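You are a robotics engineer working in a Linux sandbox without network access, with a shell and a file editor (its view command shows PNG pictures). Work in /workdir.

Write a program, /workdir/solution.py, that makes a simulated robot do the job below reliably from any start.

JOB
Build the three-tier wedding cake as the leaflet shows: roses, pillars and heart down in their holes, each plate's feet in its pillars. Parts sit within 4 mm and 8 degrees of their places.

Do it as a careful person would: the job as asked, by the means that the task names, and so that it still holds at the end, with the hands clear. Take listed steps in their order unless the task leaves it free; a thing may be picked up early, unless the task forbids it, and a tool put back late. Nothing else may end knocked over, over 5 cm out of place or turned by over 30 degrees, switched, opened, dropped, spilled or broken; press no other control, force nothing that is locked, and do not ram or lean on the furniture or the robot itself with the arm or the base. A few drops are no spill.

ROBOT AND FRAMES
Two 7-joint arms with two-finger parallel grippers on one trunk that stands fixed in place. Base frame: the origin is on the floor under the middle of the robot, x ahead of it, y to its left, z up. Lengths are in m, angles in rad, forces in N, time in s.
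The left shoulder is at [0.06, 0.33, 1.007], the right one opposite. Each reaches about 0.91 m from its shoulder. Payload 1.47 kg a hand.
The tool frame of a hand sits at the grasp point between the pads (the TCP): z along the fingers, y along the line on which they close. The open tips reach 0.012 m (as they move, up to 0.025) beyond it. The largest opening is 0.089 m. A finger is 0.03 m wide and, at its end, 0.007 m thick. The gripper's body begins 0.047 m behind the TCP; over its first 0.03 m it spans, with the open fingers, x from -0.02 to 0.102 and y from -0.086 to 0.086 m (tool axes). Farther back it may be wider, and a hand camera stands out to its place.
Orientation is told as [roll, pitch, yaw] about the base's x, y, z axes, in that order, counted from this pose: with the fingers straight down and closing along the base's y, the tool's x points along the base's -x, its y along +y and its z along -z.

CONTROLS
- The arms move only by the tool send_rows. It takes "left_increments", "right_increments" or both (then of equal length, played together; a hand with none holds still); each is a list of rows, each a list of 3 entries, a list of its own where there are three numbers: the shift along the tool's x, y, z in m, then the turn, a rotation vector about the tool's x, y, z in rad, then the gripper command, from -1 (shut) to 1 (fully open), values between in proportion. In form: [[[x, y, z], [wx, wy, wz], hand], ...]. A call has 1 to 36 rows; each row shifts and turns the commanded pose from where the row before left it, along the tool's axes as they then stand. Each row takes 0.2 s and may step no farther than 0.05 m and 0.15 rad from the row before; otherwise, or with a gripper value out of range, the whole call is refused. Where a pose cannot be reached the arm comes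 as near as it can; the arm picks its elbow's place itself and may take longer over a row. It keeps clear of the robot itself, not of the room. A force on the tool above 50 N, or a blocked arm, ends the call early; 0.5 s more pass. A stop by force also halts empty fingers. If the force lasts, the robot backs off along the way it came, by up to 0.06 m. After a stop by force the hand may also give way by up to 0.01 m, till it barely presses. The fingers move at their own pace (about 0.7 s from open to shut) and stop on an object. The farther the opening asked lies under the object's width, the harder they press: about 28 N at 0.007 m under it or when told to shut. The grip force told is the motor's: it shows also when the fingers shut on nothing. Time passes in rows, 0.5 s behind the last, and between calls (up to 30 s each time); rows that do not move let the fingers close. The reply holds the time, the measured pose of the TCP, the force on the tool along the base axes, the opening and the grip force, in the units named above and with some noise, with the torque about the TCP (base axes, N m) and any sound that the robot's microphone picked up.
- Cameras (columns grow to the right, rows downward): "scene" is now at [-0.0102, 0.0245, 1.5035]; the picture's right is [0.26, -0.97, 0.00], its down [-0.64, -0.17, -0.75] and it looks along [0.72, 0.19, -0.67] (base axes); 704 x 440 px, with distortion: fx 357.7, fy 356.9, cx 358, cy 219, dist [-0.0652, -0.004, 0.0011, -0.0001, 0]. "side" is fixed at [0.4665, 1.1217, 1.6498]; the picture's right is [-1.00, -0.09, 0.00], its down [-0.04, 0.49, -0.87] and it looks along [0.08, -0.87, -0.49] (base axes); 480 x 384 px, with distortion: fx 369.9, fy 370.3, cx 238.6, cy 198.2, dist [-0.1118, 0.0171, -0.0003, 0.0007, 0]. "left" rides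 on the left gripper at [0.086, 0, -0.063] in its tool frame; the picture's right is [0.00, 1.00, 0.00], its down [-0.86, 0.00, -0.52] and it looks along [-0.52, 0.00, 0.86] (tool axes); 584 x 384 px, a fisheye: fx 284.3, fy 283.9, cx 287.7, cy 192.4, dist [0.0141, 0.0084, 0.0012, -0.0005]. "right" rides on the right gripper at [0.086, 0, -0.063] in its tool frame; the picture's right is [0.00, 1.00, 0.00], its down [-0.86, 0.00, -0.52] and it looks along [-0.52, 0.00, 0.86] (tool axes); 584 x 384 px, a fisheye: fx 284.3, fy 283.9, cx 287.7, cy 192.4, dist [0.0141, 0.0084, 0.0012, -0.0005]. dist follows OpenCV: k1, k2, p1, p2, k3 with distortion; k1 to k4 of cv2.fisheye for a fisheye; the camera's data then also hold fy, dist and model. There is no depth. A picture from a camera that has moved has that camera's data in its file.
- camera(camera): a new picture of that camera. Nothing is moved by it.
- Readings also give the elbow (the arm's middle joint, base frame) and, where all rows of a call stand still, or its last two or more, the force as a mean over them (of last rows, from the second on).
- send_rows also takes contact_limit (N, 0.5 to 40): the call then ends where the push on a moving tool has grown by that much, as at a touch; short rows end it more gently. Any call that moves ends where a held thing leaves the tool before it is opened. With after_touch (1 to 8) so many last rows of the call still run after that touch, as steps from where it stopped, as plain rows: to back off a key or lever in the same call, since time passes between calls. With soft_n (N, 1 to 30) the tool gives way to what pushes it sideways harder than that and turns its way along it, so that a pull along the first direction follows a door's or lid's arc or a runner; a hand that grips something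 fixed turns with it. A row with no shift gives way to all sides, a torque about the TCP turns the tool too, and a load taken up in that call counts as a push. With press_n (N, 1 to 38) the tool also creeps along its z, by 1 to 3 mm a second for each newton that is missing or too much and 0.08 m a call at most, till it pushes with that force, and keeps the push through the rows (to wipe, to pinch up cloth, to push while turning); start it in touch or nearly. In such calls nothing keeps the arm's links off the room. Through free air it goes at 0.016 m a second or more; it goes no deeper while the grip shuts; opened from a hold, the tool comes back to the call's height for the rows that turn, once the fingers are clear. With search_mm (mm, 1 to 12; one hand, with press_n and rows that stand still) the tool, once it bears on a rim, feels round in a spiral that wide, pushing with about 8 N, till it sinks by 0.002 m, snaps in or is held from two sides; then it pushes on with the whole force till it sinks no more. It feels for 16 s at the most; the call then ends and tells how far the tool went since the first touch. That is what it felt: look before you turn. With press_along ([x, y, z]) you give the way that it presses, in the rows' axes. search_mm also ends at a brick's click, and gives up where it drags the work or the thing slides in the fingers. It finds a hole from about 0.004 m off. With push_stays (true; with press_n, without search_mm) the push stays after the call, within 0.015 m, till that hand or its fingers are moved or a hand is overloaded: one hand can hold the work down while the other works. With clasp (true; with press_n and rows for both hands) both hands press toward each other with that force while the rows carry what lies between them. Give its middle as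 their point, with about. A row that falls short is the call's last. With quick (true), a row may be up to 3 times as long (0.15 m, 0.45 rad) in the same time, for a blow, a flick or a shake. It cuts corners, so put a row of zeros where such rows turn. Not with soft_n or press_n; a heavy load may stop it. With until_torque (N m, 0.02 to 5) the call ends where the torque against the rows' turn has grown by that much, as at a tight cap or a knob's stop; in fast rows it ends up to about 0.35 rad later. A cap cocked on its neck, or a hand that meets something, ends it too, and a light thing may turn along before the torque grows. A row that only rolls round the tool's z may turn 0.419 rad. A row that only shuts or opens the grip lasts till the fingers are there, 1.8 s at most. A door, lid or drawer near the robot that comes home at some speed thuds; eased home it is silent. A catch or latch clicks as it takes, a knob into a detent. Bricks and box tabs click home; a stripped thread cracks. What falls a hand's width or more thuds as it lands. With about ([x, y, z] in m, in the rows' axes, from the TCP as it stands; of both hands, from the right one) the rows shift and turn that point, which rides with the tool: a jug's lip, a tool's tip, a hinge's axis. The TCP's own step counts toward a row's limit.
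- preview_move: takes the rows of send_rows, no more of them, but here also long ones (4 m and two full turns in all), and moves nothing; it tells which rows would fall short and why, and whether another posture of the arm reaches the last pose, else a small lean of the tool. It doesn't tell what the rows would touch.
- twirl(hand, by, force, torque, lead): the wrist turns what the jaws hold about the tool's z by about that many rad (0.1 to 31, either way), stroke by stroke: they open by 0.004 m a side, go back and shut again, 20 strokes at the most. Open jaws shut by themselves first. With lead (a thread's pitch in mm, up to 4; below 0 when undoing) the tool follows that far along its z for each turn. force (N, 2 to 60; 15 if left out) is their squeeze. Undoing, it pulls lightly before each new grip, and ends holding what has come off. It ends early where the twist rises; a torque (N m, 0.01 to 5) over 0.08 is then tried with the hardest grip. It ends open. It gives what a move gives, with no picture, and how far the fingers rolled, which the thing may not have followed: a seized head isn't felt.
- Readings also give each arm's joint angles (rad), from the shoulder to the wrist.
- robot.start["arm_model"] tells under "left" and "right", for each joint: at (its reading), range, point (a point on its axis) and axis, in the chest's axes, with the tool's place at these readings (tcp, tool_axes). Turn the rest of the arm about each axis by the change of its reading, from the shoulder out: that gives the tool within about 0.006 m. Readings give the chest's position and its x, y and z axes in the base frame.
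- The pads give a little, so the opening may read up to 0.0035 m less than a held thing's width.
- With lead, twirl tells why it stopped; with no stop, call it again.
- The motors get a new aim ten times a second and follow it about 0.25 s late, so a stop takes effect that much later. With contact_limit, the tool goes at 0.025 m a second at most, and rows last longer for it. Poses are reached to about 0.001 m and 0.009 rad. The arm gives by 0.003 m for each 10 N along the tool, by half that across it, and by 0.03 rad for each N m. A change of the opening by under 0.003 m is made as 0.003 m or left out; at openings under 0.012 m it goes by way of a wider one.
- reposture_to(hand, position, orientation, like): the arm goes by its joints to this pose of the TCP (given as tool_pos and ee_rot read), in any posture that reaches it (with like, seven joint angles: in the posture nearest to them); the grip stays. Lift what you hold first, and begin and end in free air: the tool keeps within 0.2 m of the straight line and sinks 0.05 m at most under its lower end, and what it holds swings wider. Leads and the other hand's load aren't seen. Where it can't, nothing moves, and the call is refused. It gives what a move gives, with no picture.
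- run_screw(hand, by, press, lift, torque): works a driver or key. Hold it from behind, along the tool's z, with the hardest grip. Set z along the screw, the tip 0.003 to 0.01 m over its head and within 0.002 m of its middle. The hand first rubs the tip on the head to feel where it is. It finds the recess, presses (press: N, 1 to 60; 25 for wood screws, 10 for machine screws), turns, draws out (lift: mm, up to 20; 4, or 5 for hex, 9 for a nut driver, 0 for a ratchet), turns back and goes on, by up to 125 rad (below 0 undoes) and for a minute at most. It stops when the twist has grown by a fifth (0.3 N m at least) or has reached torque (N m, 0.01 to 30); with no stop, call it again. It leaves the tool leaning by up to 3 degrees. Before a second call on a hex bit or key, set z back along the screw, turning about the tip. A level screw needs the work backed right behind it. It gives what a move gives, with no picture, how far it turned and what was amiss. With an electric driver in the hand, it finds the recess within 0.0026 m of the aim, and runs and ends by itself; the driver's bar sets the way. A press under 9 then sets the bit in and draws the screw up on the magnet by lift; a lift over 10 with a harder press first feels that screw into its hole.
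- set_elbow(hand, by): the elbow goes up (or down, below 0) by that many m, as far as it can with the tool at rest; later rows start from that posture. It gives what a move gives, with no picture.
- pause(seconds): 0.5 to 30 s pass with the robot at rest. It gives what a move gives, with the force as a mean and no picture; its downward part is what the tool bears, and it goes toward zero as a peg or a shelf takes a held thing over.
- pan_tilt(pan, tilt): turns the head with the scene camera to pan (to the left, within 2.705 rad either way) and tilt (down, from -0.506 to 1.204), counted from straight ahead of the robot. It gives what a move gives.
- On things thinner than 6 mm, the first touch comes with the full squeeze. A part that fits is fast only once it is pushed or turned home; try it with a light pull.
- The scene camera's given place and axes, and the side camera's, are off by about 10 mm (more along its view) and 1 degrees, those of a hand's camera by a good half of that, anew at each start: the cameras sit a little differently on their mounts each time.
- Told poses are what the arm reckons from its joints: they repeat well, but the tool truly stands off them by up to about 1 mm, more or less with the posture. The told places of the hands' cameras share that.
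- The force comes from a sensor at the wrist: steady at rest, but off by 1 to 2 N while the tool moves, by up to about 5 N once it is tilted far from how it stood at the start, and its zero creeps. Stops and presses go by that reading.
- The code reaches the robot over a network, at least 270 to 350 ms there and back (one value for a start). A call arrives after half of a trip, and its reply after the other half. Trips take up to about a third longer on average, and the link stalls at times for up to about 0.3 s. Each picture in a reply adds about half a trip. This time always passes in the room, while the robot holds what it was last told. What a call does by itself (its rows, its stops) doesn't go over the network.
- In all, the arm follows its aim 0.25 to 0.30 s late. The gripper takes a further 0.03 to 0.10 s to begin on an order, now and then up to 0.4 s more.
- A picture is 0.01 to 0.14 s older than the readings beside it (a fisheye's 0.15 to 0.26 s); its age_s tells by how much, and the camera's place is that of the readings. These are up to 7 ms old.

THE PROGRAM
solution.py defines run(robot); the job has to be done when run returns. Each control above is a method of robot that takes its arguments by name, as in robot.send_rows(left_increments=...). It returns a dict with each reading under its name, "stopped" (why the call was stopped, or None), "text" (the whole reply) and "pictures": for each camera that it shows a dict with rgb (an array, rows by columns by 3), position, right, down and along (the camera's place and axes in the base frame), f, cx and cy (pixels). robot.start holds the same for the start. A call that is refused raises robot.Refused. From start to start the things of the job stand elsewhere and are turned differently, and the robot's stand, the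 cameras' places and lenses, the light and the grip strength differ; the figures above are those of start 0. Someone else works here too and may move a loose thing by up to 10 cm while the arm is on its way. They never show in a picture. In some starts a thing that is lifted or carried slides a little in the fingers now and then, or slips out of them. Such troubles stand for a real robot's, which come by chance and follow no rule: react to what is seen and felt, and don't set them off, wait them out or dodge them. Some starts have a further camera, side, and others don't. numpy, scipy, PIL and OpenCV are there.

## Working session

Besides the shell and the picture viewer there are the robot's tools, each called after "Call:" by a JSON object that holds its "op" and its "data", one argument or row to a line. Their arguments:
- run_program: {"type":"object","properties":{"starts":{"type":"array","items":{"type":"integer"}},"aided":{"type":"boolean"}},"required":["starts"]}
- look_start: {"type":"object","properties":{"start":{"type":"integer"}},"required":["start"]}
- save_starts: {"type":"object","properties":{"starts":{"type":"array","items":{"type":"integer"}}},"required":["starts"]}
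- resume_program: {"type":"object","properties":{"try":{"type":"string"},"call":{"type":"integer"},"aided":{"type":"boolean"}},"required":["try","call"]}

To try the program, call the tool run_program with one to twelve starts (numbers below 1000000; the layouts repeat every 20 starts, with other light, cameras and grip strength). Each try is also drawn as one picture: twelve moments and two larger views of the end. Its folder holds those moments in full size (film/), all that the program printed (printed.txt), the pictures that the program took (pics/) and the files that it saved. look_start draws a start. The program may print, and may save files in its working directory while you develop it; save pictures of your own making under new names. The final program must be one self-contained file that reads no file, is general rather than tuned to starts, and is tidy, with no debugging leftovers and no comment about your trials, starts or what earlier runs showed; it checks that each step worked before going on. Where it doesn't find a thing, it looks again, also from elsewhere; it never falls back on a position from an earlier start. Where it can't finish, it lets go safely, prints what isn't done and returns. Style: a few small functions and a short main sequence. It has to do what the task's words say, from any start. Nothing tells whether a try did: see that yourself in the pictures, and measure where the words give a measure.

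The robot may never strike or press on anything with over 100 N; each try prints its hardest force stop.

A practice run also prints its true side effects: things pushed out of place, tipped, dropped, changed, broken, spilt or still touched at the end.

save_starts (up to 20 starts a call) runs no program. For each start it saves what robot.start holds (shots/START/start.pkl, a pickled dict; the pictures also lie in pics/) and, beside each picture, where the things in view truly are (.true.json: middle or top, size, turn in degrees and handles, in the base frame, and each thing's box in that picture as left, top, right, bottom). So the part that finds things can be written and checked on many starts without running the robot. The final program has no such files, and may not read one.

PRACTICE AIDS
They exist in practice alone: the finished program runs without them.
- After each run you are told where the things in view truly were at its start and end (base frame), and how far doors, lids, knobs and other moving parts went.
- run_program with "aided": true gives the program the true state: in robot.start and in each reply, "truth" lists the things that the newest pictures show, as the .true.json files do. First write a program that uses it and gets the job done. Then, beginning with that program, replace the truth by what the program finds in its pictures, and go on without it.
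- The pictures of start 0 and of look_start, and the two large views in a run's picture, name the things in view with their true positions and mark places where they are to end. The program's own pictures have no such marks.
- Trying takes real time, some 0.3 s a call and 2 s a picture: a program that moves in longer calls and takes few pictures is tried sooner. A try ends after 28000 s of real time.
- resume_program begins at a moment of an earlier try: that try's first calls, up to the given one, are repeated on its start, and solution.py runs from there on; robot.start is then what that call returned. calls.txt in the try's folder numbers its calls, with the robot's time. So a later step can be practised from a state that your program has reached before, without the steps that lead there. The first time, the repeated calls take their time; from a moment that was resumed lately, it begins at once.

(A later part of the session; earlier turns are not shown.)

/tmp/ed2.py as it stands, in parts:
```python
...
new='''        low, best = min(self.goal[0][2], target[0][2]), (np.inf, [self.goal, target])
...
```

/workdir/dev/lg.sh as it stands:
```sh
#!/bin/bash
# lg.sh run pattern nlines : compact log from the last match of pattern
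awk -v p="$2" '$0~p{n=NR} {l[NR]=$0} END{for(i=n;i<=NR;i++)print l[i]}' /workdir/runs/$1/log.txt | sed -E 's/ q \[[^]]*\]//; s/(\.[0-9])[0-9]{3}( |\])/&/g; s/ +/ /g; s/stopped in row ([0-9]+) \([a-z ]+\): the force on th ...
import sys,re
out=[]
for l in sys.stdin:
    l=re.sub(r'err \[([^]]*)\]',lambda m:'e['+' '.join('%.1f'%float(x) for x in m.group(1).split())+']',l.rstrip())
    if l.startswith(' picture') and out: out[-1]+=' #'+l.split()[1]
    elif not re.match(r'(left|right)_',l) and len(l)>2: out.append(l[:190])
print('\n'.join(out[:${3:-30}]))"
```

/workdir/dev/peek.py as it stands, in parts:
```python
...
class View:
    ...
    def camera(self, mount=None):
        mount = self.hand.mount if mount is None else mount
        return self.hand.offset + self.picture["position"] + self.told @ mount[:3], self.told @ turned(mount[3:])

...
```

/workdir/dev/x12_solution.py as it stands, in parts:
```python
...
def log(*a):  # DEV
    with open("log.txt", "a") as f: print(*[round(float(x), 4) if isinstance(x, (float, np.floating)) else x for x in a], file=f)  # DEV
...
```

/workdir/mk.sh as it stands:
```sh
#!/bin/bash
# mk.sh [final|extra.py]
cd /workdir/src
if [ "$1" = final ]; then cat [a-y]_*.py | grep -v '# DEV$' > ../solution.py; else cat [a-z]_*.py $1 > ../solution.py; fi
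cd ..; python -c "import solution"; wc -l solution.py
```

```bash
cd /workdir && cat runs/070_start186240/pics/075_right.json | head -c 900; echo; python3 - <<'E'
from PIL import Image
import glob
n=['043_right','046_right','050_right','075_right','084_right','160_right']
ims=[Image.open(f'runs/070_start186240/pics/{k}.png') for k in n]
W,H=ims[0].size
m=Image.new('RGB',(W*3,H*2))
for i,im in enumerate(ims): m.paste(im,(i%3*W,i//3*H))
m.save('dev/m.png')
E
```

```text
{"position": [0.6288, -0.1634, 0.927], "right": [0.1033, -0.9946, 0.0015], "down": [-0.8935, -0.0934, -0.4393], "along": [0.4371, 0.044, -0.8983], "f": 284.3, "cx": 287.7, "cy": 192.4, "fy": 283.9, "dist": [0.0141, 0.0084, 0.0012, -0.0005], "model": "fisheye", "age_s": 0.182}
```

View /workdir/dev/m.png

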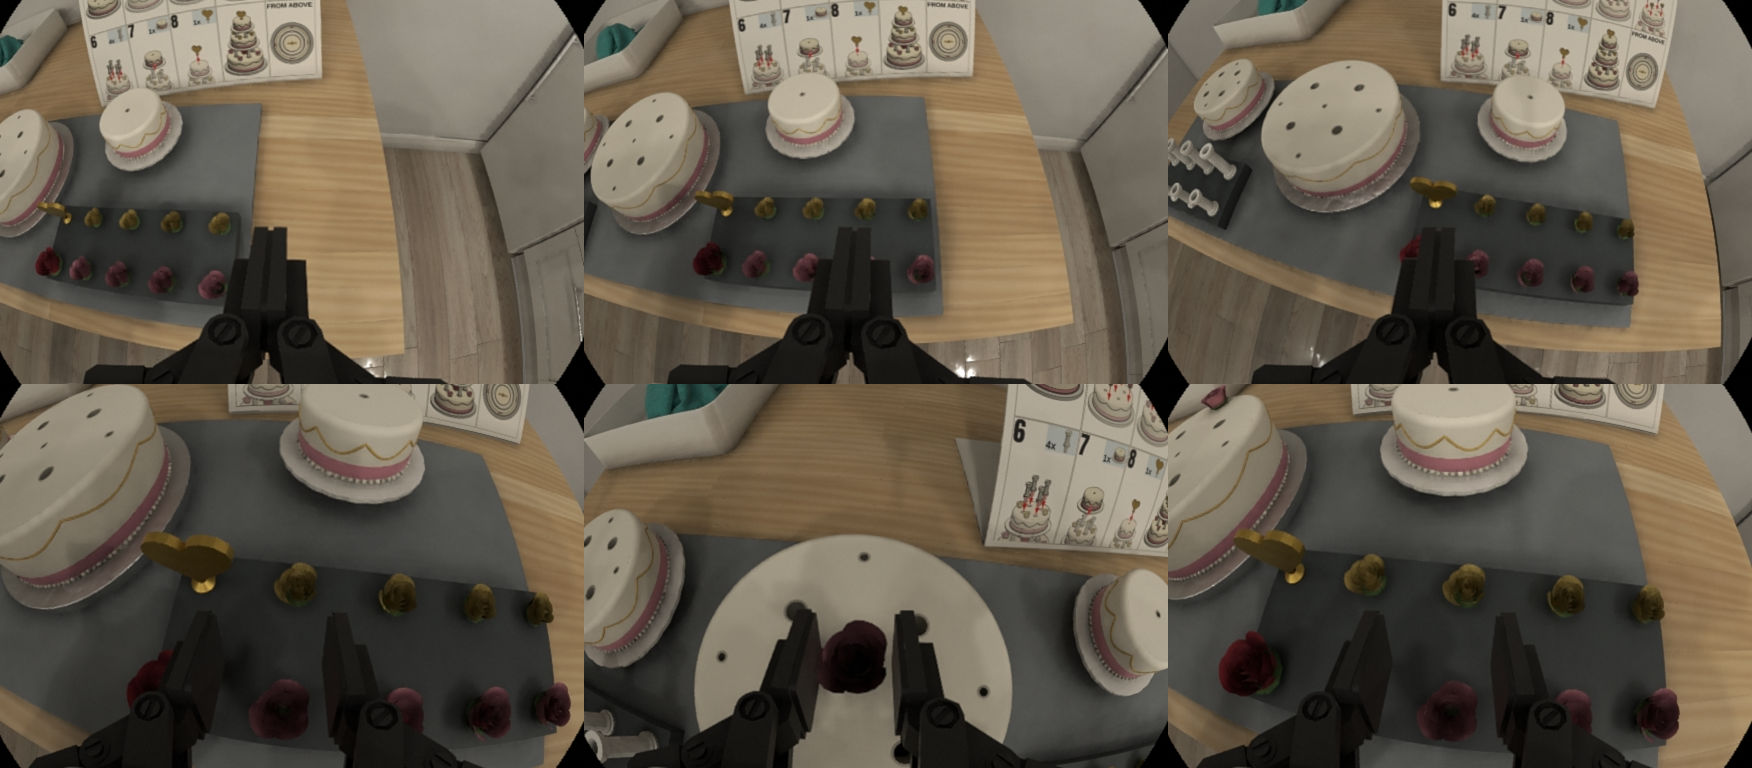

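```bash
cd /workdir && cat > src/x18.py <<'E'
ATTEMPTS = 2
E
./mk.sh x18.py
```

```text
1371 solution.py
```

Call:
{"op": "run_program", "data": {
  "starts": [186240]
}}

```text
start 186240: the program ran to its end; ended at 797 s after 459 calls; force stops 0; side effects: none; picture: runs/071_start186240/film.png
truly, at the start (base frame, m): bottom cake tier middle [0.777, 0.056, 0.779], turned -90.0 degrees; pink sugar rose middle [0.626, -0.348, 0.762], turned -90.0 degrees; pink sugar rose middle [0.626, -0.288, 0.762], turned -90.0 degrees; pink sugar rose middle [0.626, -0.228, 0.762], turned -90.0 degrees; pink sugar rose middle [0.627, -0.168, 0.762], turned -90.0 degrees; large red sugar rose middle [0.627, -0.108, 0.765], turned -90.0 degrees; long pillar middle [0.683, 0.232, 0.783], turned -90.0 degrees; long pillar middle [0.683, 0.294, 0.783], turned -90.0 degrees; long pillar middle [0.683, 0.356, 0.783], turned -90.0 degrees; long pillar middle [0.683, 0.418, 0.783], turned -90.0 degrees; middle cake tier middle [0.823, 0.321, 0.79], turned -90.0 degrees; small yellow sugar rose middle [0.696, -0.348, 0.76], turned -90.0 degrees; small yellow sugar rose middle [0.696, -0.288, 0.76], turned -90.0 degrees; small yellow sugar rose middle [0.696, -0.228, 0.76], turned -90.0 degrees; small yellow sugar rose middle [0.697, -0.168, 0.76], turned -90.0 degrees; short pillar middle [0.618, 0.232, 0.773], turned -90.0 degrees
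truly, at the end (base frame, m): bottom cake tier middle [0.777, 0.056, 0.779], turned -90.0 degrees; pink sugar rose middle [0.699, 0.057, 0.822], turned -90.0 degrees; pink sugar rose middle [0.778, -0.022, 0.822], turned -91.0 degrees; pink sugar rose middle [0.778, 0.136, 0.822], turned -91.0 degrees; pink sugar rose middle [0.857, 0.057, 0.822], turned -90.0 degrees; large red sugar rose middle [0.778, 0.057, 0.825], turned -90.0 degrees; long pillar middle [0.814, 0.019, 0.843], turned -90.0 degrees; long pillar middle [0.815, 0.093, 0.843], turned -90.0 degrees; long pillar middle [0.741, 0.019, 0.843], turned -91.0 degrees; long pillar middle [0.741, 0.093, 0.843], turned -90.0 degrees; middle cake tier middle [0.778, 0.056, 0.913], turned -90.0 degrees; small yellow sugar rose middle [0.726, 0.055, 0.945], turned -90.0 degrees; small yellow sugar rose middle [0.778, 0.004, 0.945], turned -90.0 degrees; small yellow sugar rose middle [0.778, 0.108, 0.945], turned -87.0 degrees; short pillar middle [0.804, 0.03, 0.958], turned -91.0 degrees; short pillar middle [0.804, 0.08, 0.958], turned -91.0 degrees
The cake is built.
```

```bash
cd /workdir && cat > src/x19.py <<'E'
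def run(robot):
    s = robot.start
    print(s.get("text", "")[:900])
    robot.camera(camera="scene"); robot.camera(camera="right")
E
./mk.sh x19.py; dev/lg.sh 071_start186240 '^=== peg pink rose .*0.856' 24; grep -n "=== peg" runs/071_start186240/log.txt | head -3; awk '/=== peg/{n++} n==1' runs/071_start186240/log.txt | cut -c1-250
```

```text
1374 solution.py
=== peg pink rose [ 0.628 -0.1635 0.7622] -> [0.8567 0.0568 0.8222]
plan right [57. 24. 24.] [1.1, 4.0]
right reposture [ 0.6323 -0.1525 0.8205] e[-0.8 1.1 -0.8] dq 0.01 gap 0.0 t 93.7
r 1 at [ 0.6333 -0.1539 0.8214] e[0.2 -0.3 0.1] F [ 0.1 -0.2 0. ] gap 0.0 t 94.7 G 22.2
r 1 at [ 0.6333 -0.1539 0.8214] e[0.1 -0.2 0.1] F [-0.1 -0.1 0. ] gap 0.0428 t 96.1 G 0.0 #19
blob pink rose 0.9114 [-1.3493 -3.0839 -0. ]
r 6 at [ 0.6162 -0.1722 0.7909] e[-0.4 0.5 -0.4] F [-0.2 0. 0. ] gap 0.0428 t 98.7 G 0.1
r 1 at [ 0.6164 -0.1733 0.7906] e[0.0 -0.9 -0.5] F [-0.2 -0.2 0. ] gap 0.0319 t 100.4 G 27.9 #20
r 4 at [ 0.6161 -0.1727 0.8227] e[-0.3 -0.3 -0.4] F [-0.1 0. -0.3] gap 0.0319 t 102.5 G 27.7
r 2 at [ 0.6162 -0.1731 0.8881] e[-0.0 -0.5 0.2] F [-0.4 0.1 0. ] gap 0.0319 t 104.1 G 28.0
right reposture [0.7775 0.0219 0.8874] e[-0.3 0.2 -0.5] dq 0.04 gap 0.0319 t 106.2
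r 1 at [0.7779 0.0214 0.8819] e[0.1 -0.3 -0.7] F [-0.1 0.4 -0.4] gap 0.0319 t 107.2 G 27.7 #21
refresh 4 [-0.2804 0.308 0.0703] -0.1146 [-0. 0.1 0. 0.1 -0. -0.1 -0. -0. ]
r 6 at [0.8462 0.052 0.876 ] e[0.2 -0.5 0.3] F [-0.3 -0.1 0. ] gap 0.0319 t 109.8 G 28.1
try [ 0. -0. 0.]
r 18 at [0.8463 0.0522 0.8578] e[0.3 -0.3 8.1] F [-0.4 0. -0.1] gap 0.0319 t 113.4 G 28.3 TOUCH row 14
probe pink rose [0. 0. 0.] short 7.1273 [-0.1 0.1 -0.1]
r 1 at [0.8463 0.0523 0.8581] e[0.3 -0.2 0.3] F [-0.2 0.2 -0.2] gap 0.0319 t 114.5 G 27.8
r 6 at [0.8465 0.0524 0.8509] e[0.5 -0.2 1.2] F [-0.3 0. 0.4] gap 0.0319 t 116.5 G 27.7
probe pink rose [-0.06 0.06 0. ] short 0.2273 [0. 0.1 0.4]
r 1 at [0.8463 0.0521 0.8499] e[0.3 -0.5 0.2] F [-0.1 0.1 -0.2] gap 0.0433 t 117.7 G 0.0
r 5 at [0.8616 0.0665 0.882 ] e[0.0 -0.6 0.7] F [-0.4 0. 0.2] gap 0.0433 t 119.7 G 0.1 #22
blob pink rose 0.8673 [-0.0063 1.7598 0. ]
=== peg pink rose [ 0.628 -0.2265 0.7622] -> [0.778 0.136 0.8222]
86:=== peg pink rose [ 0.628  -0.1635  0.7622] -> [0.8567 0.0568 0.8222]
113:=== peg pink rose [ 0.628  -0.2265  0.7622] -> [0.778  0.136  0.8222]
137:=== peg red rose [ 0.628  -0.111   0.7622] -> [0.7777 0.057  0.8222]
=== peg pink rose [ 0.628  -0.1635  0.7622] -> [0.8567 0.0568 0.8222]
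plan right [57. 24. 24.] [1.1, 4.0]
right reposture [ 0.6323 -0.1525  0.8205] err [-0.838   1.0713 -0.7635] q [ 0.07  0.64  0.17  2.33 -0.18 -0.8  -0.08] dq 0.01 gap 0.0 t 93.7 
right rows 1 at [ 0.6333 -0.1539  0.8214] err [ 0.162  -0.3287  0.1365] q [ 0.06  0.64  0.17  2.33 -0.18 -0.79 -0.08] F [ 0.1 -0.2  0. ] gap 0.0 t 94.7 G 22.2 
right rows 1 at [ 0.6333 -0.1539  0.8214] err [ 0.081  -0.1643  0.0682] q [ 0.06  0.64  0.17  2.33 -0.18 -0.79 -0.08] F [-0.1 -0.1  0. ] gap 0.0428 t 96.1 G 0.0 
   picture 19 right
blob pink rose 0.9114 [-1.3493 -3.0839 -0.    ]
right rows 6 at [ 0.6162 -0.1722  0.7909] err [-0.3713  0.4727 -0.3635] q [ 0.03  0.71  0.15  2.36 -0.22 -0.9  -0.09] F [-0.2  0.   0. ] gap 0.0428 t 98.7 G 0.1 
right rows 1 at [ 0.6164 -0.1733  0.7906] err [ 0.0143 -0.8637 -0.4818] q [ 0.03  0.71  0.15  2.36 -0.22 -0.9  -0.09] F [-0.2 -0.2  0. ] gap 0.0319 t 100.4 G 27.9 
   picture 20 right
right rows 4 at [ 0.6161 -0.1727  0.8227] err [-0.2857 -0.2637 -0.3818] q [ 0.02  0.6   0.16  2.4  -0.23 -0.83 -0.07] F [-0.1  0.  -0.3] gap 0.0319 t 102.5 G 27.7 
right rows 2 at [ 0.6162 -0.1731  0.8881] err [-0.0428 -0.5318  0.2091] q [-0.03  0.38  0.2   2.46 -0.29 -0.68  0.02] F [-0.4  0.1  0. ] gap 0.0319 t 104.1 G 28.0 
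right reposture [0.7775 0.0219 0.8874] err [-0.2753  0.2488 -0.4909] q [ 0.53  0.88 -0.09  1.5   0.06 -0.23  0.03] dq 0.04 gap 0.0319 t 106.2 
right rows 1 at [0.7779 0.0214 0.8819] err [ 0.1247 -0.2512 -0.7024] q [ 0.53  0.9  -0.08  1.5   0.06 -0.24  0.03] F [-0.1  0.4 -0.4] gap 0.0319 t 107.2 G 27.7 
   picture 21 right
refresh 4 [-0.2804  0.308   0.0703] -0.1146 [-0.   0.1  0.   0.1 -0.  -0.1 -0.  -0. ]
right rows 6 at [0.8462 0.052  0.876 ] err [ 0.1891 -0.5317  0.3273] q [ 0.5   1.22 -0.09  0.9   0.06  0.03  0.04] F [-0.3 -0.1  0. ] gap 0.0319 t 109.8 G 28.1 
try [ 0. -0.  0.]
right rows 18 at [0.8463 0.0522 0.8578] err [ 0.2891 -0.3317  8.1273] q [ 0.5   1.27 -0.09  0.87  0.06  0.02  0.04] F [-0.4  0.  -0.1] gap 0.0319 t 113.4 G 28.3 stopped in row 14 (right hand): the force on the tool changed by as much as was asked; th
probe pink rose [0. 0. 0.] short 7.1273 [-0.1  0.1 -0.1]
right rows 1 at [0.8463 0.0523 0.8581] err [ 0.3197 -0.2091  0.2965] q [ 0.5   1.27 -0.09  0.87  0.06  0.02  0.04] F [-0.2  0.2 -0.2] gap 0.0319 t 114.5 G 27.8 
right rows 6 at [0.8465 0.0524 0.8509] err [ 0.5491 -0.1917  1.2273] q [ 0.5   1.29 -0.09  0.85  0.06  0.01  0.05] F [-0.3  0.   0.4] gap 0.0319 t 116.5 G 27.7 
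probe pink rose [-0.06  0.06  0.  ] short 0.2273 [0.  0.1 0.4]
right rows 1 at [0.8463 0.0521 0.8499] err [ 0.3491 -0.4917  0.2273] q [ 0.5   1.29 -0.09  0.86  0.06  0.01  0.05] F [-0.1  0.1 -0.2] gap 0.0433 t 117.7 G 0.0 
right rows 5 at [0.8616 0.0665 0.882 ] err [ 0.0011 -0.6142  0.6662] q [ 0.49  1.46 -0.12  0.44  0.05  0.25  0.08] F [-0.4  0.   0.2] gap 0.0433 t 119.7 G 0.1 
   picture 22 right
blob pink rose 0.8673 [-0.0063  1.7598  0.    ]
```

Call:
{"op": "resume_program", "data": {
  "try": "070_start186240",
  "call": 69
}}

```text
start 186240: the program ran to its end; ended at 114 s after 2 calls; force stops 0; side effects: rose pink is still touched; picture: runs/072_start186240/film.png
truly, at the start (base frame, m): bottom cake tier middle [0.777, 0.056, 0.779], turned -90.0 degrees; pink sugar rose middle [0.626, -0.348, 0.762], turned -90.0 degrees; pink sugar rose middle [0.626, -0.288, 0.762], turned -90.0 degrees; pink sugar rose middle [0.626, -0.228, 0.762], turned -90.0 degrees; pink sugar rose middle [0.627, -0.168, 0.762], turned -90.0 degrees; large red sugar rose middle [0.627, -0.108, 0.765], turned -90.0 degrees; long pillar middle [0.683, 0.232, 0.783], turned -90.0 degrees; long pillar middle [0.683, 0.294, 0.783], turned -90.0 degrees; long pillar middle [0.683, 0.356, 0.783], turned -90.0 degrees; long pillar middle [0.683, 0.418, 0.783], turned -90.0 degrees; middle cake tier middle [0.823, 0.321, 0.79], turned -90.0 degrees; small yellow sugar rose middle [0.696, -0.348, 0.76], turned -90.0 degrees; small yellow sugar rose middle [0.696, -0.288, 0.76], turned -90.0 degrees; small yellow sugar rose middle [0.696, -0.228, 0.76], turned -90.0 degrees; small yellow sugar rose middle [0.697, -0.168, 0.76], turned -90.0 degrees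; short pillar middle [0.618, 0.232, 0.773], turned -90.0 degrees
truly, at the end (base frame, m): bottom cake tier middle [0.777, 0.056, 0.779], turned -90.0 degrees; pink sugar rose middle [0.626, -0.348, 0.762], turned -90.0 degrees; pink sugar rose middle [0.626, -0.288, 0.762], turned -90.0 degrees; pink sugar rose middle [0.626, -0.228, 0.762], turned -90.0 degrees; pink sugar rose middle [0.857, 0.057, 0.828], turned -90.0 degrees; large red sugar rose middle [0.627, -0.108, 0.765], turned -90.0 degrees; long pillar middle [0.683, 0.232, 0.783], turned -90.0 degrees; long pillar middle [0.683, 0.294, 0.783], turned -90.0 degrees; long pillar middle [0.683, 0.356, 0.783], turned -90.0 degrees; long pillar middle [0.683, 0.418, 0.783], turned -90.0 degrees; middle cake tier middle [0.823, 0.321, 0.79], turned -90.0 degrees; small yellow sugar rose middle [0.696, -0.348, 0.76], turned -90.0 degrees; small yellow sugar rose middle [0.696, -0.288, 0.76], turned -90.0 degrees; small yellow sugar rose middle [0.696, -0.228, 0.76], turned -90.0 degrees; small yellow sugar rose middle [0.697, -0.168, 0.76], turned -90.0 degrees; short pillar middle [0.618, 0.232, 0.773], turned -90.0 degrees
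clock: 113.1
left_tool_pos: [0.6598, 0.4698, 0.9384]
left_ee_rot: [-0.007, 1.049, -2.977]
left_force: [1.0, 1.3, -1.1]
left_moment: [-0.08, -0.08, -0.11]
left_finger_gap: 0.0
left_grasp_force: 22.7
left_joint angles: [-0.429, 0.328, 0.171, 2.358, -0.099, -0.586, -0.016]
left_elbow: [0.1941, 0.3819, 1.2679]
right_tool_pos: [0.8463, 0.056, 0.8561]
right_ee_rot: [0.0, 0.993, -3.038]
right_force: [-0.3, 0.2, 0.0]
right_moment: [-0.03, 0.03, -0.04]
right_finger_gap: 0.0319
right_grasp_force: 28.0
right_joint angles: [0.735, 1.384, -0.667, 0.742, 0.089, 0.232, 0.705]
right_elbow: [0.301, -0.156, 1.0207]
right joints allow a turn about the tool's z of: [2.618, -4.189]
chest position: [-0.0001, 0.0, 1.0069]
chest axes: [[1.0, 0.0, 0.0], [0.0, 1.0, 0.0], [0.0, 0.0, 1.0]]
head pan, tilt: [0.188, 0.852]
stopped in row 14 (right hand): the force on the tool changed by as much as was asked; the comma
```

Call:
{"op": "resume_program", "data": {
  "try": "070_start186240",
  "call": 73
}}

```text
start 186240: the program ran to its end; ended at 120 s after 2 calls; force stops 0; side effects: none; picture: runs/073_start186240/film.png
truly, at the start (base frame, m): bottom cake tier middle [0.777, 0.056, 0.779], turned -90.0 degrees; pink sugar rose middle [0.626, -0.348, 0.762], turned -90.0 degrees; pink sugar rose middle [0.626, -0.288, 0.762], turned -90.0 degrees; pink sugar rose middle [0.626, -0.228, 0.762], turned -90.0 degrees; pink sugar rose middle [0.627, -0.168, 0.762], turned -90.0 degrees; large red sugar rose middle [0.627, -0.108, 0.765], turned -90.0 degrees; long pillar middle [0.683, 0.232, 0.783], turned -90.0 degrees; long pillar middle [0.683, 0.294, 0.783], turned -90.0 degrees; long pillar middle [0.683, 0.356, 0.783], turned -90.0 degrees; long pillar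 middle [0.683, 0.418, 0.783], turned -90.0 degrees; middle cake tier middle [0.823, 0.321, 0.79], turned -90.0 degrees; small yellow sugar rose middle [0.696, -0.348, 0.76], turned -90.0 degrees; small yellow sugar rose middle [0.696, -0.288, 0.76], turned -90.0 degrees; small yellow sugar rose middle [0.696, -0.228, 0.76], turned -90.0 degrees; small yellow sugar rose middle [0.697, -0.168, 0.76], turned -90.0 degrees; short pillar middle [0.618, 0.232, 0.773], turned -90.0 degrees
truly, at the end (base frame, m): bottom cake tier middle [0.777, 0.056, 0.779], turned -90.0 degrees; pink sugar rose middle [0.626, -0.288, 0.762], turned -90.0 degrees; pink sugar rose middle [0.857, 0.057, 0.822], turned -91.0 degrees; large red sugar rose middle [0.627, -0.108, 0.765], turned -90.0 degrees; long pillar middle [0.683, 0.232, 0.783], turned -90.0 degrees; long pillar middle [0.683, 0.294, 0.783], turned -90.0 degrees; long pillar middle [0.683, 0.356, 0.783], turned -90.0 degrees; long pillar middle [0.683, 0.418, 0.783], turned -90.0 degrees; middle cake tier middle [0.823, 0.321, 0.79], turned -90.0 degrees; small yellow sugar rose middle [0.697, -0.168, 0.76], turned -90.0 degrees; short pillar middle [0.618, 0.232, 0.773], turned -90.0 degrees; short pillar middle [0.618, 0.294, 0.773], turned -90.0 degrees; short pillar middle [0.618, 0.356, 0.773], turned -90.0 degrees; short pillar middle [0.618, 0.418, 0.773], turned -90.0 degrees; top cake tier middle [0.837, -0.204, 0.787], turned -90.0 degrees; gold heart topper middle [0.697, -0.108, 0.777], turned -90.0 degrees
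clock: 119.3
left_tool_pos: [0.6597, 0.4698, 0.9384]
left_ee_rot: [-0.007, 1.049, -2.977]
left_force: [0.9, 1.3, -0.9]
left_moment: [-0.07, -0.04, -0.11]
left_finger_gap: 0.0
left_grasp_force: 22.7
left_joint angles: [-0.429, 0.328, 0.171, 2.358, -0.099, -0.586, -0.016]
left_elbow: [0.1941, 0.3819, 1.2679]
right_tool_pos: [0.8565, 0.0612, 0.8804]
right_ee_rot: [-0.002, 0.993, -3.038]
right_force: [0.2, 0.1, -0.2]
right_moment: [0.0, 0.0, -0.01]
right_finger_gap: 0.0433
right_grasp_force: 0.0
right_joint angles: [0.613, 1.501, -0.644, 0.38, 0.077, 0.428, 0.7]
right_elbow: [0.32, -0.186, 0.9857]
right hand out of reach, approached as far as the arm can: row 5 (row 5: the arm is stretched; short by 0.01 m and 0.0 rad)
right joints allow a turn about the tool's z of: [2.443, -3.84]
chest position: [-0.0001, 0.0, 1.0069]
chest axes: [[1.0, 0.0, 0.0], [0.0, 1.0, 0.0], [0.0, 0.0, 1.0]]
head pan
```

```bash
cd /workdir && grep -n "^search\|^tiers" runs/071_start186240/log.txt | cut -c1-140 | head -24; echo; grep -h "^plan" runs/071_start186240/log.txt; echo; for d in runs/06[01]_*/ runs/05[78]_*/; do [ -f $d/log.txt ] && python3 - $d <<'E'
import sys,re
d=sys.argv[1]; m=9; 
for l in open(d+'log.txt'):
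    r=re.search(r' q \[([^]]*)\]',l)
    if r:
        q=[float(x) for x in r.group(1).split()]
        if q[3]<m: m=q[3]; w=l[:60]
print(d,m,w)
E
done
```

```text
67:tiers [0.7777 0.057  0.8222] [0.8238 0.3216 0.8242] [ 0.8368 -0.2039  0.8202]
68:search red rose 0.915 [ 0.628 -0.111  0.779]
69:search pink rose 0.9104 [ 0.628  -0.1635  0.7748]
70:search pink rose 0.8952 [ 0.628  -0.2265  0.7748]
71:search pink rose 0.8864 [ 0.628  -0.348   0.7748]
72:search pink rose 0.8823 [ 0.628  -0.2865  0.7748]
73:search yellow rose 0.9644 [ 0.6985 -0.1665  0.7724]
74:search yellow rose 0.9382 [ 0.6985 -0.2265  0.7724]
75:search yellow rose 0.9052 [ 0.6985 -0.348   0.7724]
76:search yellow rose 0.8976 [ 0.6985 -0.288   0.7724]
77:search heart 0.9432 [ 0.6955 -0.1095  0.8027]
78:search long pillar 0.8126 [0.6835 0.3555 0.8282]
79:search long pillar 0.8088 [0.6835 0.294  0.8282]
80:search long pillar 0.7996 [0.6835 0.4185 0.8282]
81:search long pillar 0.7685 [0.682  0.2325 0.8282]
82:search short pillar 0.8245 [0.6175 0.294  0.8082]
83:search short pillar 0.7937 [0.619  0.4185 0.8082]
84:search short pillar 0.7869 [0.6175 0.2325 0.8082]
85:search short pillar 0.7656 [0.6175 0.3555 0.8082]

plan right [57. 24. 24.] [1.1, 4.0]
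plan right [57.  9.  9.] [4.0, 4.0]
plan right [57. 24. 24.] [6.7, 6.7]
plan right [57.  9.  9.] [4.0, 4.0]
plan right [57. 15. 15.] [4.0, 4.0]
plan left [57.  0.  0.] [8.3, 9.7]
plan left [57.  0.  0.] [8.3, 9.7]
plan left [57.  0.  0.] [8.3, 11.8]
plan left [57. -6. -6.] [14.5, 14.1]
plan right [57. 30. 30.] [1.1, 3.7]
plan right [57. 21. 21.] [3.7, 3.7]
plan right [57. 15. 15.] [3.7, 3.7]
plan right [57. 15. 15.] [3.7, 3.7]
plan left [57.  9.  9.] [10.4, 5.7]
plan left [57. -3. -3.] [7.4, 3.3]
plan left [57. -6. -6.] [7.3, 5.6]
plan left [57.  0.  0.] [10.4, 2.9]
plan right [57.      0.     -0.1035] [22.4, 22.4]

runs/060_start123450/ 0.51 right rows 5 at [0.8656 0.0561 0.8816] err [0.0591 0.2871 0.
runs/060_start6125/ 0.83 right rows 5 at [0.8631 0.0346 0.8802] err [ 0.5394 -0.0013 
runs/060_start666699/ 0.8 right rows 5 at [0.8589 0.0417 0.8806] err [0.0733 0.9457 0.
runs/061_start194408/ 0.62 right rows 5 at [0.8606 0.0491 0.8796] err [ 0.102  -0.5087 
runs/061_start27342/ 0.31 right rows 5 at [0.8647 0.0574 0.8791] err [-1.8425 -0.8715 
runs/061_start333337/ 0.63 right rows 5 at [0.8741 0.0283 0.8798] err [ 0.6104  0.236  
runs/061_start50963/ 0.83 right rows 5 at [0.864  0.0291 0.8805] err [0.5094 0.6154 0.
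runs/061_start700212/ 0.47 right rows 5 at [0.8689 0.0413 0.8805] err [-4.3433  0.6883 
runs/061_start8101/ 0.8 right rows 5 at [0.8636 0.0348 0.8814] err [-0.1309  0.3388 
runs/057_start76/ 0.42 right rows 5 at [0.8748 0.0375 0.8788] err [-0.382  -0.2631 
runs/057_start77/ 0.7 right rows 5 at [0.8735 0.0287 0.8822] err [0.1372 0.1191 0.
runs/057_start78/ 0.86 right rows 5 at [0.8578 0.0364 0.8827] err [-0.2568  0.4554 
runs/057_start79/ 0.86 right rows 5 at [0.8554 0.0405 0.8813] err [ 0.514  -0.1394 
```

```bash
cd /workdir && cp dev/final_c.py solution.py && cat > dev/audit.py <<'E'
import sys,re,glob,collections,numpy as np
D=collections.defaultdict(list)
def nums(s): return [float(x) for x in re.findall(r'-?\d+\.?\d*(?:e-?\d+)?',s)]
files=[f for r in sys.argv[1:] for f in sorted(glob.glob('/workdir/runs/%s_*/log.txt'%r))]
for f in files:
    tag=f.split('/')[-2].replace('start',''); ctx='survey'; nb=0
    for l in open(f):
        if l.startswith('=== '): ctx=' '.join(l.split('[')[0].split()[2:]); nb=0
        A=lambda k,v:D[k].append((v,tag))
        m=re.search(r' q \[([^]]*)\]',l)
        if m:
            q=nums(m.group(1)); A('elbow '+ctx,q[3])
            e=nums(re.search(r'err \[([^]]*)\]',l).group(1))
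            if 'stopped' not in l: A('err '+ctx,np.linalg.norm(e))
        if l.startswith('blob'):
            k=re.match(r'blob ([a-z ]+) ',l).group(1); v=nums(l); A('share '+k,v[0])
            if len(v)>2: A('off '+k+(' put' if nb else ' pick'),np.hypot(v[1],v[2]))
            nb+=1
        if l.startswith('socket '):
            v=nums(l); A('socket value '+ctx,v[0]); A('off '+ctx+(' put' if nb else ' pick'),np.hypot(v[1],v[2])); nb+=1
        if l.startswith('sockets'): v=nums(l); A('sockets value '+ctx,v[0]); A('sockets shift '+ctx,np.hypot(v[1],v[2]))
        if l.startswith('fingertips'): A('fingertips',nums(l)[0])
        if l.startswith('search'): A('search '+re.match(r'search ([a-z ]+) ',l).group(1),nums(l)[0])
        if l.startswith('plan'): v=nums(l); A('room pick '+ctx,v[3]); A('room put '+ctx,v[4]); A('turn '+ctx,abs(v[1]-v[2]))
        if l.startswith('refresh'): v=nums(l); A('refresh n '+ctx,v[0]); A('refresh shift '+ctx,np.hypot(v[1],v[2]))
        if l.startswith('try'): v=nums(l); A('probe offset '+ctx,np.hypot(v[0],v[1]))
        if l.startswith('tier down'): A('tier down '+ctx,nums(l)[0])
        if l.startswith('tier error'): A('tier error '+ctx,np.linalg.norm(nums(l)))
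        if l.startswith('garland'): A('garland',nums(l)[0]*1e3)
        if l.startswith('route falls'): A('route short '+ctx,nums(l)[0]*1e3)
        if l.startswith('REFUSED'): A('refused '+ctx,1)
        if ' mount ' in l: A('mount n',nums(l.split(' n ')[1])[0]); A('mount rms',nums(l.split('rms')[1])[0])
print(len(files),'logs')
for k in sorted(D):
    v=sorted(D[k]); a=np.array([x for x,_ in v])
    low=k.split()[0] in('elbow','socket','sockets','fingertips','search','room','garland') and 'shift' not in k or k.startswith(('refresh n','mount n'))
    both=k.startswith('share')
    s='%-28s n=%-5d med %6.2f '%(k,len(a),np.median(a))
    if low or both: s+=' min '+' '.join('%.2f'%x for x in a[:3])+' (%s)'%v[0][1]
    if not low: s+=' max '+' '.join('%.2f'%x for x in a[-3:])+' (%s)'%v[-1][1]
    print(s)
E
python3 dev/audit.py 057 058 060 061 071
```

```text
14 logs
elbow heart                  n=351   med   2.03  min 0.78 0.78 0.85 (071_186240)
elbow long pillar            n=755   med   2.19  min 1.18 1.20 1.23 (061_333337)
elbow middle tier            n=584   med   1.50  min 1.04 1.05 1.06 (057_76)
elbow pink rose              n=784   med   2.21  min 0.31 0.35 0.42 (061_27342)
elbow red rose               n=206   med   2.17  min 0.86 0.94 0.97 (071_186240)
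elbow short pillar           n=772   med   2.35  min 1.13 1.15 1.16 (061_333337)
elbow survey                 n=532   med   2.23  min 1.04 1.08 1.08 (060_123450)
elbow top tier               n=444   med   1.62  min 1.12 1.14 1.18 (061_27342)
elbow yellow rose            n=796   med   2.04  min 0.81 0.92 0.93 (061_700212)
err heart                    n=342   med   0.61  max 2.15 2.26 2.37 (057_76)
err long pillar              n=737   med   0.66  max 1.94 1.98 2.32 (061_700212)
err middle tier              n=584   med   0.72  max 5.97 6.40 6.45 (057_77)
err pink rose                n=753   med   0.64  max 2.44 2.52 4.40 (061_700212)
err red rose                 n=196   med   0.57  max 1.38 1.41 1.64 (060_123450)
err short pillar             n=771   med   0.66  max 1.94 2.16 2.21 (060_123450)
err survey                   n=532   med   0.54  max 2.71 2.90 3.19 (061_27342)
err top tier                 n=441   med   0.68  max 6.17 6.21 6.50 (060_6125)
err yellow rose              n=784   med   0.64  max 1.96 2.00 2.06 (057_79)
fingertips                   n=40    med   0.97  min 0.79 0.95 0.95 (060_666699)
garland                      n=86    med   2.30  min 1.80 1.90 1.90 (060_123450)
mount n                      n=56    med   9.00  min 8.00 8.00 8.00 (060_123450)
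mount rms                    n=56    med   0.49  max 0.82 1.00 1.00 (060_123450)
off heart pick               n=14    med   2.04  max 2.95 3.21 3.48 (057_78)
off heart put                n=14    med   0.99  max 1.52 1.68 1.89 (061_8101)
off long pillar pick         n=56    med   0.82  max 1.52 1.72 1.84 (057_76)
off long pillar put          n=56    med   0.63  max 1.34 1.61 1.72 (057_78)
off pink rose pick           n=56    med   2.30  max 5.44 5.45 5.76 (061_700212)
off pink rose put            n=56    med   1.45  max 2.02 2.05 2.61 (060_666699)
off red rose pick            n=14    med   4.80  max 5.25 5.71 5.82 (061_8101)
off red rose put             n=14    med   2.03  max 2.34 2.36 2.45 (071_186240)
off short pillar pick        n=56    med   0.87  max 1.72 1.84 2.42 (057_76)
off short pillar put         n=56    med   0.68  max 1.56 1.79 2.09 (060_6125)
off yellow rose pick         n=56    med   1.56  max 2.68 2.90 3.08 (060_6125)
off yellow rose put          n=56    med   1.35  max 2.27 2.50 2.63 (060_6125)
probe offset heart           n=18    med   0.00  max 3.00 3.00 3.00 (057_76)
probe offset long pillar     n=56    med   0.00  max 0.00 0.00 0.00 (071_186240)
probe offset pink rose       n=60    med   0.00  max 3.00 3.00 3.00 (061_700212)
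probe offset red rose        n=15    med   0.00  max 0.00 0.00 3.00 (061_8101)
probe offset short pillar    n=56    med   0.00  max 0.00 0.00 0.00 (071_186240)
probe offset yellow rose     n=64    med   0.00  max 3.00 3.00 3.00 (060_6125)
refresh n heart              n=14    med   1.00  min 1.00 1.00 1.00 (057_76)
refresh n long pillar        n=56    med   2.00  min 1.00 1.00 1.00 (057_76)
refresh n pink rose          n=56    med   5.50  min 3.00 3.00 3.00 (061_333337)
refresh n red rose           n=14    med   5.00  min 5.00 5.00 5.00 (057_76)
refresh n short pillar       n=56    med   2.00  min 1.00 1.00 1.00 (057_76)
refresh n yellow rose        n=56    med   5.00  min 4.00 5.00 5.00 (071_186240)
refresh shift heart          n=14    med   1.09  max 1.94 2.20 2.80 (060_123450)
refresh shift long pillar    n=56    med   0.37  max 0.89 1.25 1.28 (060_123450)
refresh shift pink rose      n=56    med   0.39  max 0.98 1.28 1.36 (061_27342)
refresh shift red rose       n=14    med   0.27  max 0.70 0.75 0.80 (060_666699)
refresh shift short pillar   n=56    med   0.86  max 1.62 1.67 1.74 (061_333337)
refresh shift yellow rose    n=56    med   0.50  max 1.16 1.17 1.22 (061_700212)
refused pink rose            n=3     med   1.00  max 1.00 1.00 1.00 (061_8101)
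refused short pillar         n=1     med   1.00  max 1.00 (071_186240)
refused yellow rose          n=1     med   1.00  max 1.00 (061_8101)
room pick heart              n=14    med  11.36  min 0.29 0.30 0.31 (057_77)
room pick long pillar        n=56    med   4.10  min 0.00 0.00 0.00 (057_76)
room pick pink rose          n=56    med   0.80  min 0.40 0.40 0.40 (057_76)
room pick red rose           n=14    med   3.41  min 0.13 0.13 0.13 (057_76)
room pick short pillar       n=56    med   3.28  min 0.00 0.00 0.00 (057_76)
room pick yellow rose        n=56    med   1.08  min 0.43 0.43 0.43 (057_76)
room put heart               n=14    med  11.44  min 0.46 0.46 0.47 (057_76)
room put long pillar         n=56    med   4.86  min 0.00 0.00 0.00 (057_76)
room put pink rose           n=56    med   2.20  min 0.40 0.40 0.40 (057_76)
room put red rose            n=14    med   3.41  min 0.13 0.13 0.13 (057_76)
room put short pillar        n=56    med   1.63  min 0.21 0.21 0.21 (057_76)
room put yellow rose         n=56    med   2.07  min 0.43 0.43 0.43 (057_76)
search heart                 n=15    med   0.96  min 0.94 0.94 0.94 (060_666699)
search long pillar           n=56    med   0.77  min 0.61 0.63 0.68 (061_194408)
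search pink rose             n=56    med   0.90  min 0.86 0.86 0.86 (061_50963)
search red rose              n=14    med   0.90  min 0.87 0.87 0.88 (060_6125)
search short pillar          n=60    med   0.76  min 0.57 0.58 0.62 (061_194408)
search yellow rose           n=60    med   0.90  min 0.87 0.88 0.88 (057_79)
share heart                  n=28    med   0.18  min 0.15 0.16 0.17 (060_666699) max 0.20 0.21 0.21 (061_700212)
share pink rose              n=112   med   0.88  min 0.83 0.84 0.85 (057_78) max 0.92 0.92 0.92 (060_666699)
share red rose               n=28    med   0.87  min 0.77 0.81 0.84 (061_700212) max 0.90 0.90 0.90 (061_8101)
share yellow rose            n=112   med   0.79  min 0.74 0.74 0.74 (057_78) max 0.82 0.83 0.83 (061_50963)
socket value long pillar     n=112   med   0.79  min 0.58 0.61 0.61 (061_27342)
socket value short pillar    n=112   med   0.78  min 0.59 0.60 0.60 (071_186240)
sockets shift middle tier    n=19    med   0.30  max 0.42 0.67 0.67 (060_666699)
sockets shift top tier       n=18    med   0.95  max 1.27 1.34 1.53 (061_333337)
sockets value middle tier    n=19    med   0.84  min 0.78 0.81 0.81 (061_194408)
sockets value top tier       n=18    med   0.84  min 0.81 0.82 0.82 (057_76)
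tier down middle tier        n=14    med  -1.44  max -1.08 -1.07 -0.96 (061_8101)
tier down top tier           n=14    med  -1.35  max -0.63 -0.37 0.35 (060_123450)
tier error middle tier       n=14    med   1.27  max 1.66 1.77 1.97 (057_76)
tier error top tier          n=14    med   0.46  max 0.69 0.82 1.13 (071_186240)
turn heart                   n=14    med   0.70  max 1.52 1.61 1.88 (061_50963)
turn long pillar             n=56    med   3.87  max 26.92 26.99 27.09 (057_79)
turn pink rose               n=56    med   1.98  max 33.69 33.74 33.90 (057_79)
turn red rose                n=14    med   3.51  max 7.68 7.72 7.89 (057_78)
turn short pillar            n=56    med   3.24  max 37.63 37.67 37.69 (060_123450)
turn yellow rose             n=56    med   0.31  max 32.31 32.32 32.40 (057_78)
```

```bash
cd /workdir && for d in runs/060_start6125 runs/071_start186240; do echo "## $d"; dev/lg.sh ${d#runs/} '^=== tier top' 34 | cut -c1-150; done; python3 - <<'E'
import re,glob,numpy as np
for f in sorted(glob.glob('/workdir/runs/0[67][01]_*/log.txt')+glob.glob('/workdir/runs/057_*/log.txt')):
    o=[]
    for l in open(f):
        if l.startswith('=== tier'): o.append(l.split()[2])
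        m=re.search(r'rows (\d+) .*err \[([^]]*)\].* F \[([^]]*)\]',l)
        if m and 'stopped' not in l:
            e=np.linalg.norm([float(x) for x in m.group(2).split()])
            if e>4: o.append('%.1f(r%s,F%.0f)'%(e,m.group(1),np.linalg.norm([float(x) for x in m.group(3).split()])))
    print(f.split('/')[-2],*o)
E
```

```text
## runs/060_start6125
=== tier top tier
right reposture [ 0.7196 -0.2375 0.8869] e[0.6 2.1 0.0] dq 0.03 gap 0.0377 t 672.5
r 1 at [ 0.7192 -0.2391 0.8872] e[0.2 0.5 0.3] F [0.1 0.6 0.4] gap 0.0377 t 673.6 G 0.0
r 1 at [ 0.7192 -0.2391 0.8871] e[0.1 0.3 0.1] F [0.1 0.9 0.4] gap 0.0 t 675.1 G 22.5
l 1 at [0.7587 0.0566 1.0613] e[0.6 0.0 -0.1] F [1. 0.8 1.5] gap 0.0354 t 677.0 G 0.1
left reposture [0.6673 0.0828 1.1117] e[0.4 0.6 -0.2] dq 0.01 gap 0.0354 t 679.1
l 1 at [0.6676 0.0825 1.1117] e[0.7 0.3 -0.2] F [1. 0.6 2.4] gap 0.0354 t 680.1 G 0.1
l 1 at [0.6676 0.0826 1.1117] e[0.4 0.3 -0.1] F [0.9 0.8 2.1] gap 0.0 t 681.6 G 21.4 #97
sockets 0.835 [ 0. 0.6 46. ] #98
garland 0.0027 0.4725
measured top tier [ 0.8383 -0.2231 0.8191] [0. 0. 0.5966] 1 0.0
r 1 at [ 0.7192 -0.2391 0.8871] e[0.1 0.3 0.1] F [-0.1 0.7 0.2] gap 0.0269 t 684.1 G 0.1
right reposture [ 0.7886 -0.2774 0.8783] e[-0.6 0.5 -0.8] dq 0.03 gap 0.0269 t 686.7
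right reposture [ 0.8591 -0.3163 0.8703] e[-0.2 0.1 -0.9] dq 0.03 gap 0.0269 t 688.3
r 1 at [ 0.859 -0.3165 0.8705] e[-0.3 -0.1 -0.7] F [0.1 0.4 0.5] gap 0.0269 t 689.4 G 0.0
r 7 at [ 0.8595 -0.3166 0.7721] e[0.2 -0.2 0.9] F [0.2 0.4 0.7] gap 0.0269 t 691.6 G 0.1
r 10 at [ 0.8445 -0.2938 0.7713] e[-0.5 -0.3 0.1] F [0. 0.7 0.2] gap 0.0269 t 694.5 G 0.0 #99
r 1 at [ 0.8478 -0.2946 0.7769] e[3.0 -1.0 5.7] F [ 2.4 -0.3 5. ] gap 0.0082 t 696.5 G 27.8
r 12 at [ 0.8398 -0.292 0.7935] e[-0.2 0.1 -0.3] F [ 0. 0.7 -0.5] gap 0.0041 t 699.7 G 26.2
r 8 at [ 0.8398 -0.2975 0.8149] e[0.4 -0.5 -0.1] F [-0.2 0.6 -0.6] gap 0.0041 t 702.2 G 26.2
r 33 at [ 0.7863 -0.0442 1.0186] e[0.5 0.3 -0.4] F [ 0. 0.5 -1.2] gap 0.0041 t 710.1 G 26.1 #100 #101
garland 0.0023 4.4998
measured top tier [0.7728 0.0326 1.0726] [0. 0. 4.2609] 1 0.0
 held [-69.5 -54.2 35.1]
r 4 at [ 0.785 -0.0401 1.0066] e[-0.3 0.4 -0.6] F [-0.1 0.9 -0.8] gap 0.0041 t 712.7 G 25.7 #102
garland 0.0025 -0.4388
measured top tier [0.7776 0.0357 1.0606] [ 0. 0. -0.6777] 1 0.0
 held [-67.9 -53.7 35. ]
r 1 at [ 0.7865 -0.0379 1.0068] e[0.2 0.8 -0.5] F [ 0. 0.9 -0.8] gap 0.0041 t 714.3 G 26.1
r 16 at [ 0.7871 -0.0385 0.9929] e[0.7 -0.2 0.8] F [-0.1 1.1 -0.3] gap 0.0041 t 718.3 G 25.6
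tier down -2.1649
r 1 at [ 0.7871 -0.0385 0.993 ] e[0.7 -0.2 0.9] F [-0.2 0.9 0.5] gap 0.0139 t 719.6 G 0.0 #103
garland 0.0023 -0.338
measured top tier [0.7781 0.0376 1.0491] [ 0. 0. -0.5769] 1 0.0
## runs/071_start186240
=== tier top tier
right reposture [ 0.7185 -0.2226 0.8878] e[0.4 0.6 -0.3] dq 0.08 gap 0.038 t 700.7
r 1 at [ 0.7176 -0.2233 0.8881] e[-0.5 -0.1 -0.0] F [-0.3 0.1 0. ] gap 0.038 t 701.8 G 0.1
r 1 at [ 0.7176 -0.2233 0.888 ] e[-0.2 -0.1 -0.1] F [-0.4 0.3 -0.2] gap 0.0 t 703.2 G 22.4
l 1 at [0.7551 0.0791 1.0624] e[-0.5 -0.4 0.1] F [0.8 1.9 0.2] gap 0.0344 t 704.3 G 0.0
left reposture [0.6655 0.0993 1.1128] e[0.1 0.0 -0.3] dq 0.03 gap 0.0344 t 706.5
l 1 at [0.6655 0.0993 1.1127] e[0.1 0.0 -0.4] F [0.7 1.4 0.3] gap 0.0344 t 707.5 G 0.1
l 1 at [0.6655 0.0993 1.1127] e[0.0 0.0 -0.2] F [0.3 1.6 0.2] gap 0.0 t 708.9 G 19.7 #97
sockets 0.8635 [ 0. 0. 46.] #98
garland 0.0025 0.2785
measured top tier [ 0.8364 -0.2034 0.8202] [0. 0. 0.1151] 1 0.0
r 1 at [ 0.7176 -0.2232 0.888 ] e[-0.2 0.0 -0.1] F [-0.4 0.4 -0.2] gap 0.0269 t 711.1 G 0.0
right reposture [ 0.7874 -0.2599 0.88 ] e[-0.2 0.1 -0.3] dq 0.01 gap 0.0269 t 712.9
right reposture [ 0.8573 -0.2959 0.8729] e[-0.0 0.8 0.5] dq 0.01 gap 0.0269 t 714.4
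r 1 at [ 0.857 -0.2964 0.8724] e[-0.3 0.3 -0.0] F [-0.3 0. -0.2] gap 0.0269 t 715.5 G 0.1
r 7 at [ 0.8575 -0.2966 0.7729] e[0.2 0.1 0.5] F [-0.5 0.4 -0.4] gap 0.0269 t 717.8 G 0.0
r 9 at [ 0.8433 -0.2735 0.773 ] e[0.3 0.3 0.6] F [ 0.1 -0.2 -0.2] gap 0.0269 t 720.5 G 0.0 #99
r 1 at [ 0.8459 -0.2754 0.778 ] e[2.7 -1.7 5.3] F [ 2.6 -0.7 4.2] gap 0.0084 t 722.3 G 27.9
r 12 at [ 0.838 -0.2717 0.7951] e[-0.0 0.7 0.0] F [-0.3 0.4 -0.1] gap 0.004 t 726.4 G 25.6
r 8 at [ 0.8376 -0.2775 0.8161] e[0.2 -0.1 -0.2] F [-0.4 0.2 -2.1] gap 0.004 t 728.8 G 25.9
r 33 at [ 0.787 -0.0251 1.0193] e[0.6 -0.1 -0.9] F [-0.2 0.1 -2. ] gap 0.004 t 737.4 G 26.2 #100 #101
garland 0.0022 4.0924
measured top tier [0.7725 0.0515 1.0733] [0. 0. 4.1589] 1 0.0
 held [-69.3 -54.3 35.3]
r 4 at [ 0.7867 -0.0202 1.0079] e[0.2 0.7 -0.8] F [-0.2 0.3 -1.7] gap 0.004 t 740.0 G 26.0 #102
garland 0.0023 -0.6179
measured top tier [0.7775 0.0572 1.0619] [ 0. 0. -0.5514] 1 0.0
 held [-69.3 -54.5 34.9]
r 1 at [ 0.788 -0.0217 1.0083] e[0.3 -0.6 -0.4] F [-0.2 0.1 -1.9] gap 0.004 t 741.4 G 26.0
r 16 at [ 0.7876 -0.0212 0.9949] e[-0.3 0.2 1.4] F [-0.6 0.3 0.4] gap 0.004 t 745.5 G 26.2
tier down -1.5831
r 1 at [ 0.7875 -0.021 0.9939] e[-0.4 0.4 0.4] F [-0.3 0.1 -0.1] gap 0.0141 t 746.7 G 0.0 #103
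garland 0.0022 -0.1699
measured top tier [0.7777 0.0554 1.0502] [ 0. 0. -0.1035] 1 0.0
057_start76 middle 5.0(r1,F5) middle middle top 5.3(r1,F4) top
057_start77 middle 6.5(r1,F4) middle top 6.0(r1,F6) top
057_start78 middle 4.8(r1,F4) middle top 5.4(r1,F4) top
057_start79 middle 4.6(r1,F5) middle top 4.8(r1,F4) top 4.6(r5,F3) 4.1(r31,F3)
060_start123450 middle 5.1(r1,F6) top 6.2(r1,F6)
060_start6125 middle 6.0(r1,F8) top 6.5(r1,F6)
060_start666699 middle 4.6(r1,F5) top 4.3(r1,F3)
061_start194408 middle 5.1(r1,F6) top 5.3(r1,F5)
061_start27342 middle 4.9(r1,F5) top 6.0(r1,F5)
061_start333337 middle 5.7(r1,F5) top 5.3(r1,F5)
061_start50963 middle 5.4(r1,F5) top 5.6(r1,F5)
061_start700212 4.4(r5,F1) middle 6.4(r1,F5) top 6.0(r1,F5)
061_start8101 middle 5.9(r1,F6) top 6.2(r1,F6)
071_start186240 middle 5.9(r1,F4) top 6.2(r1,F5)
```

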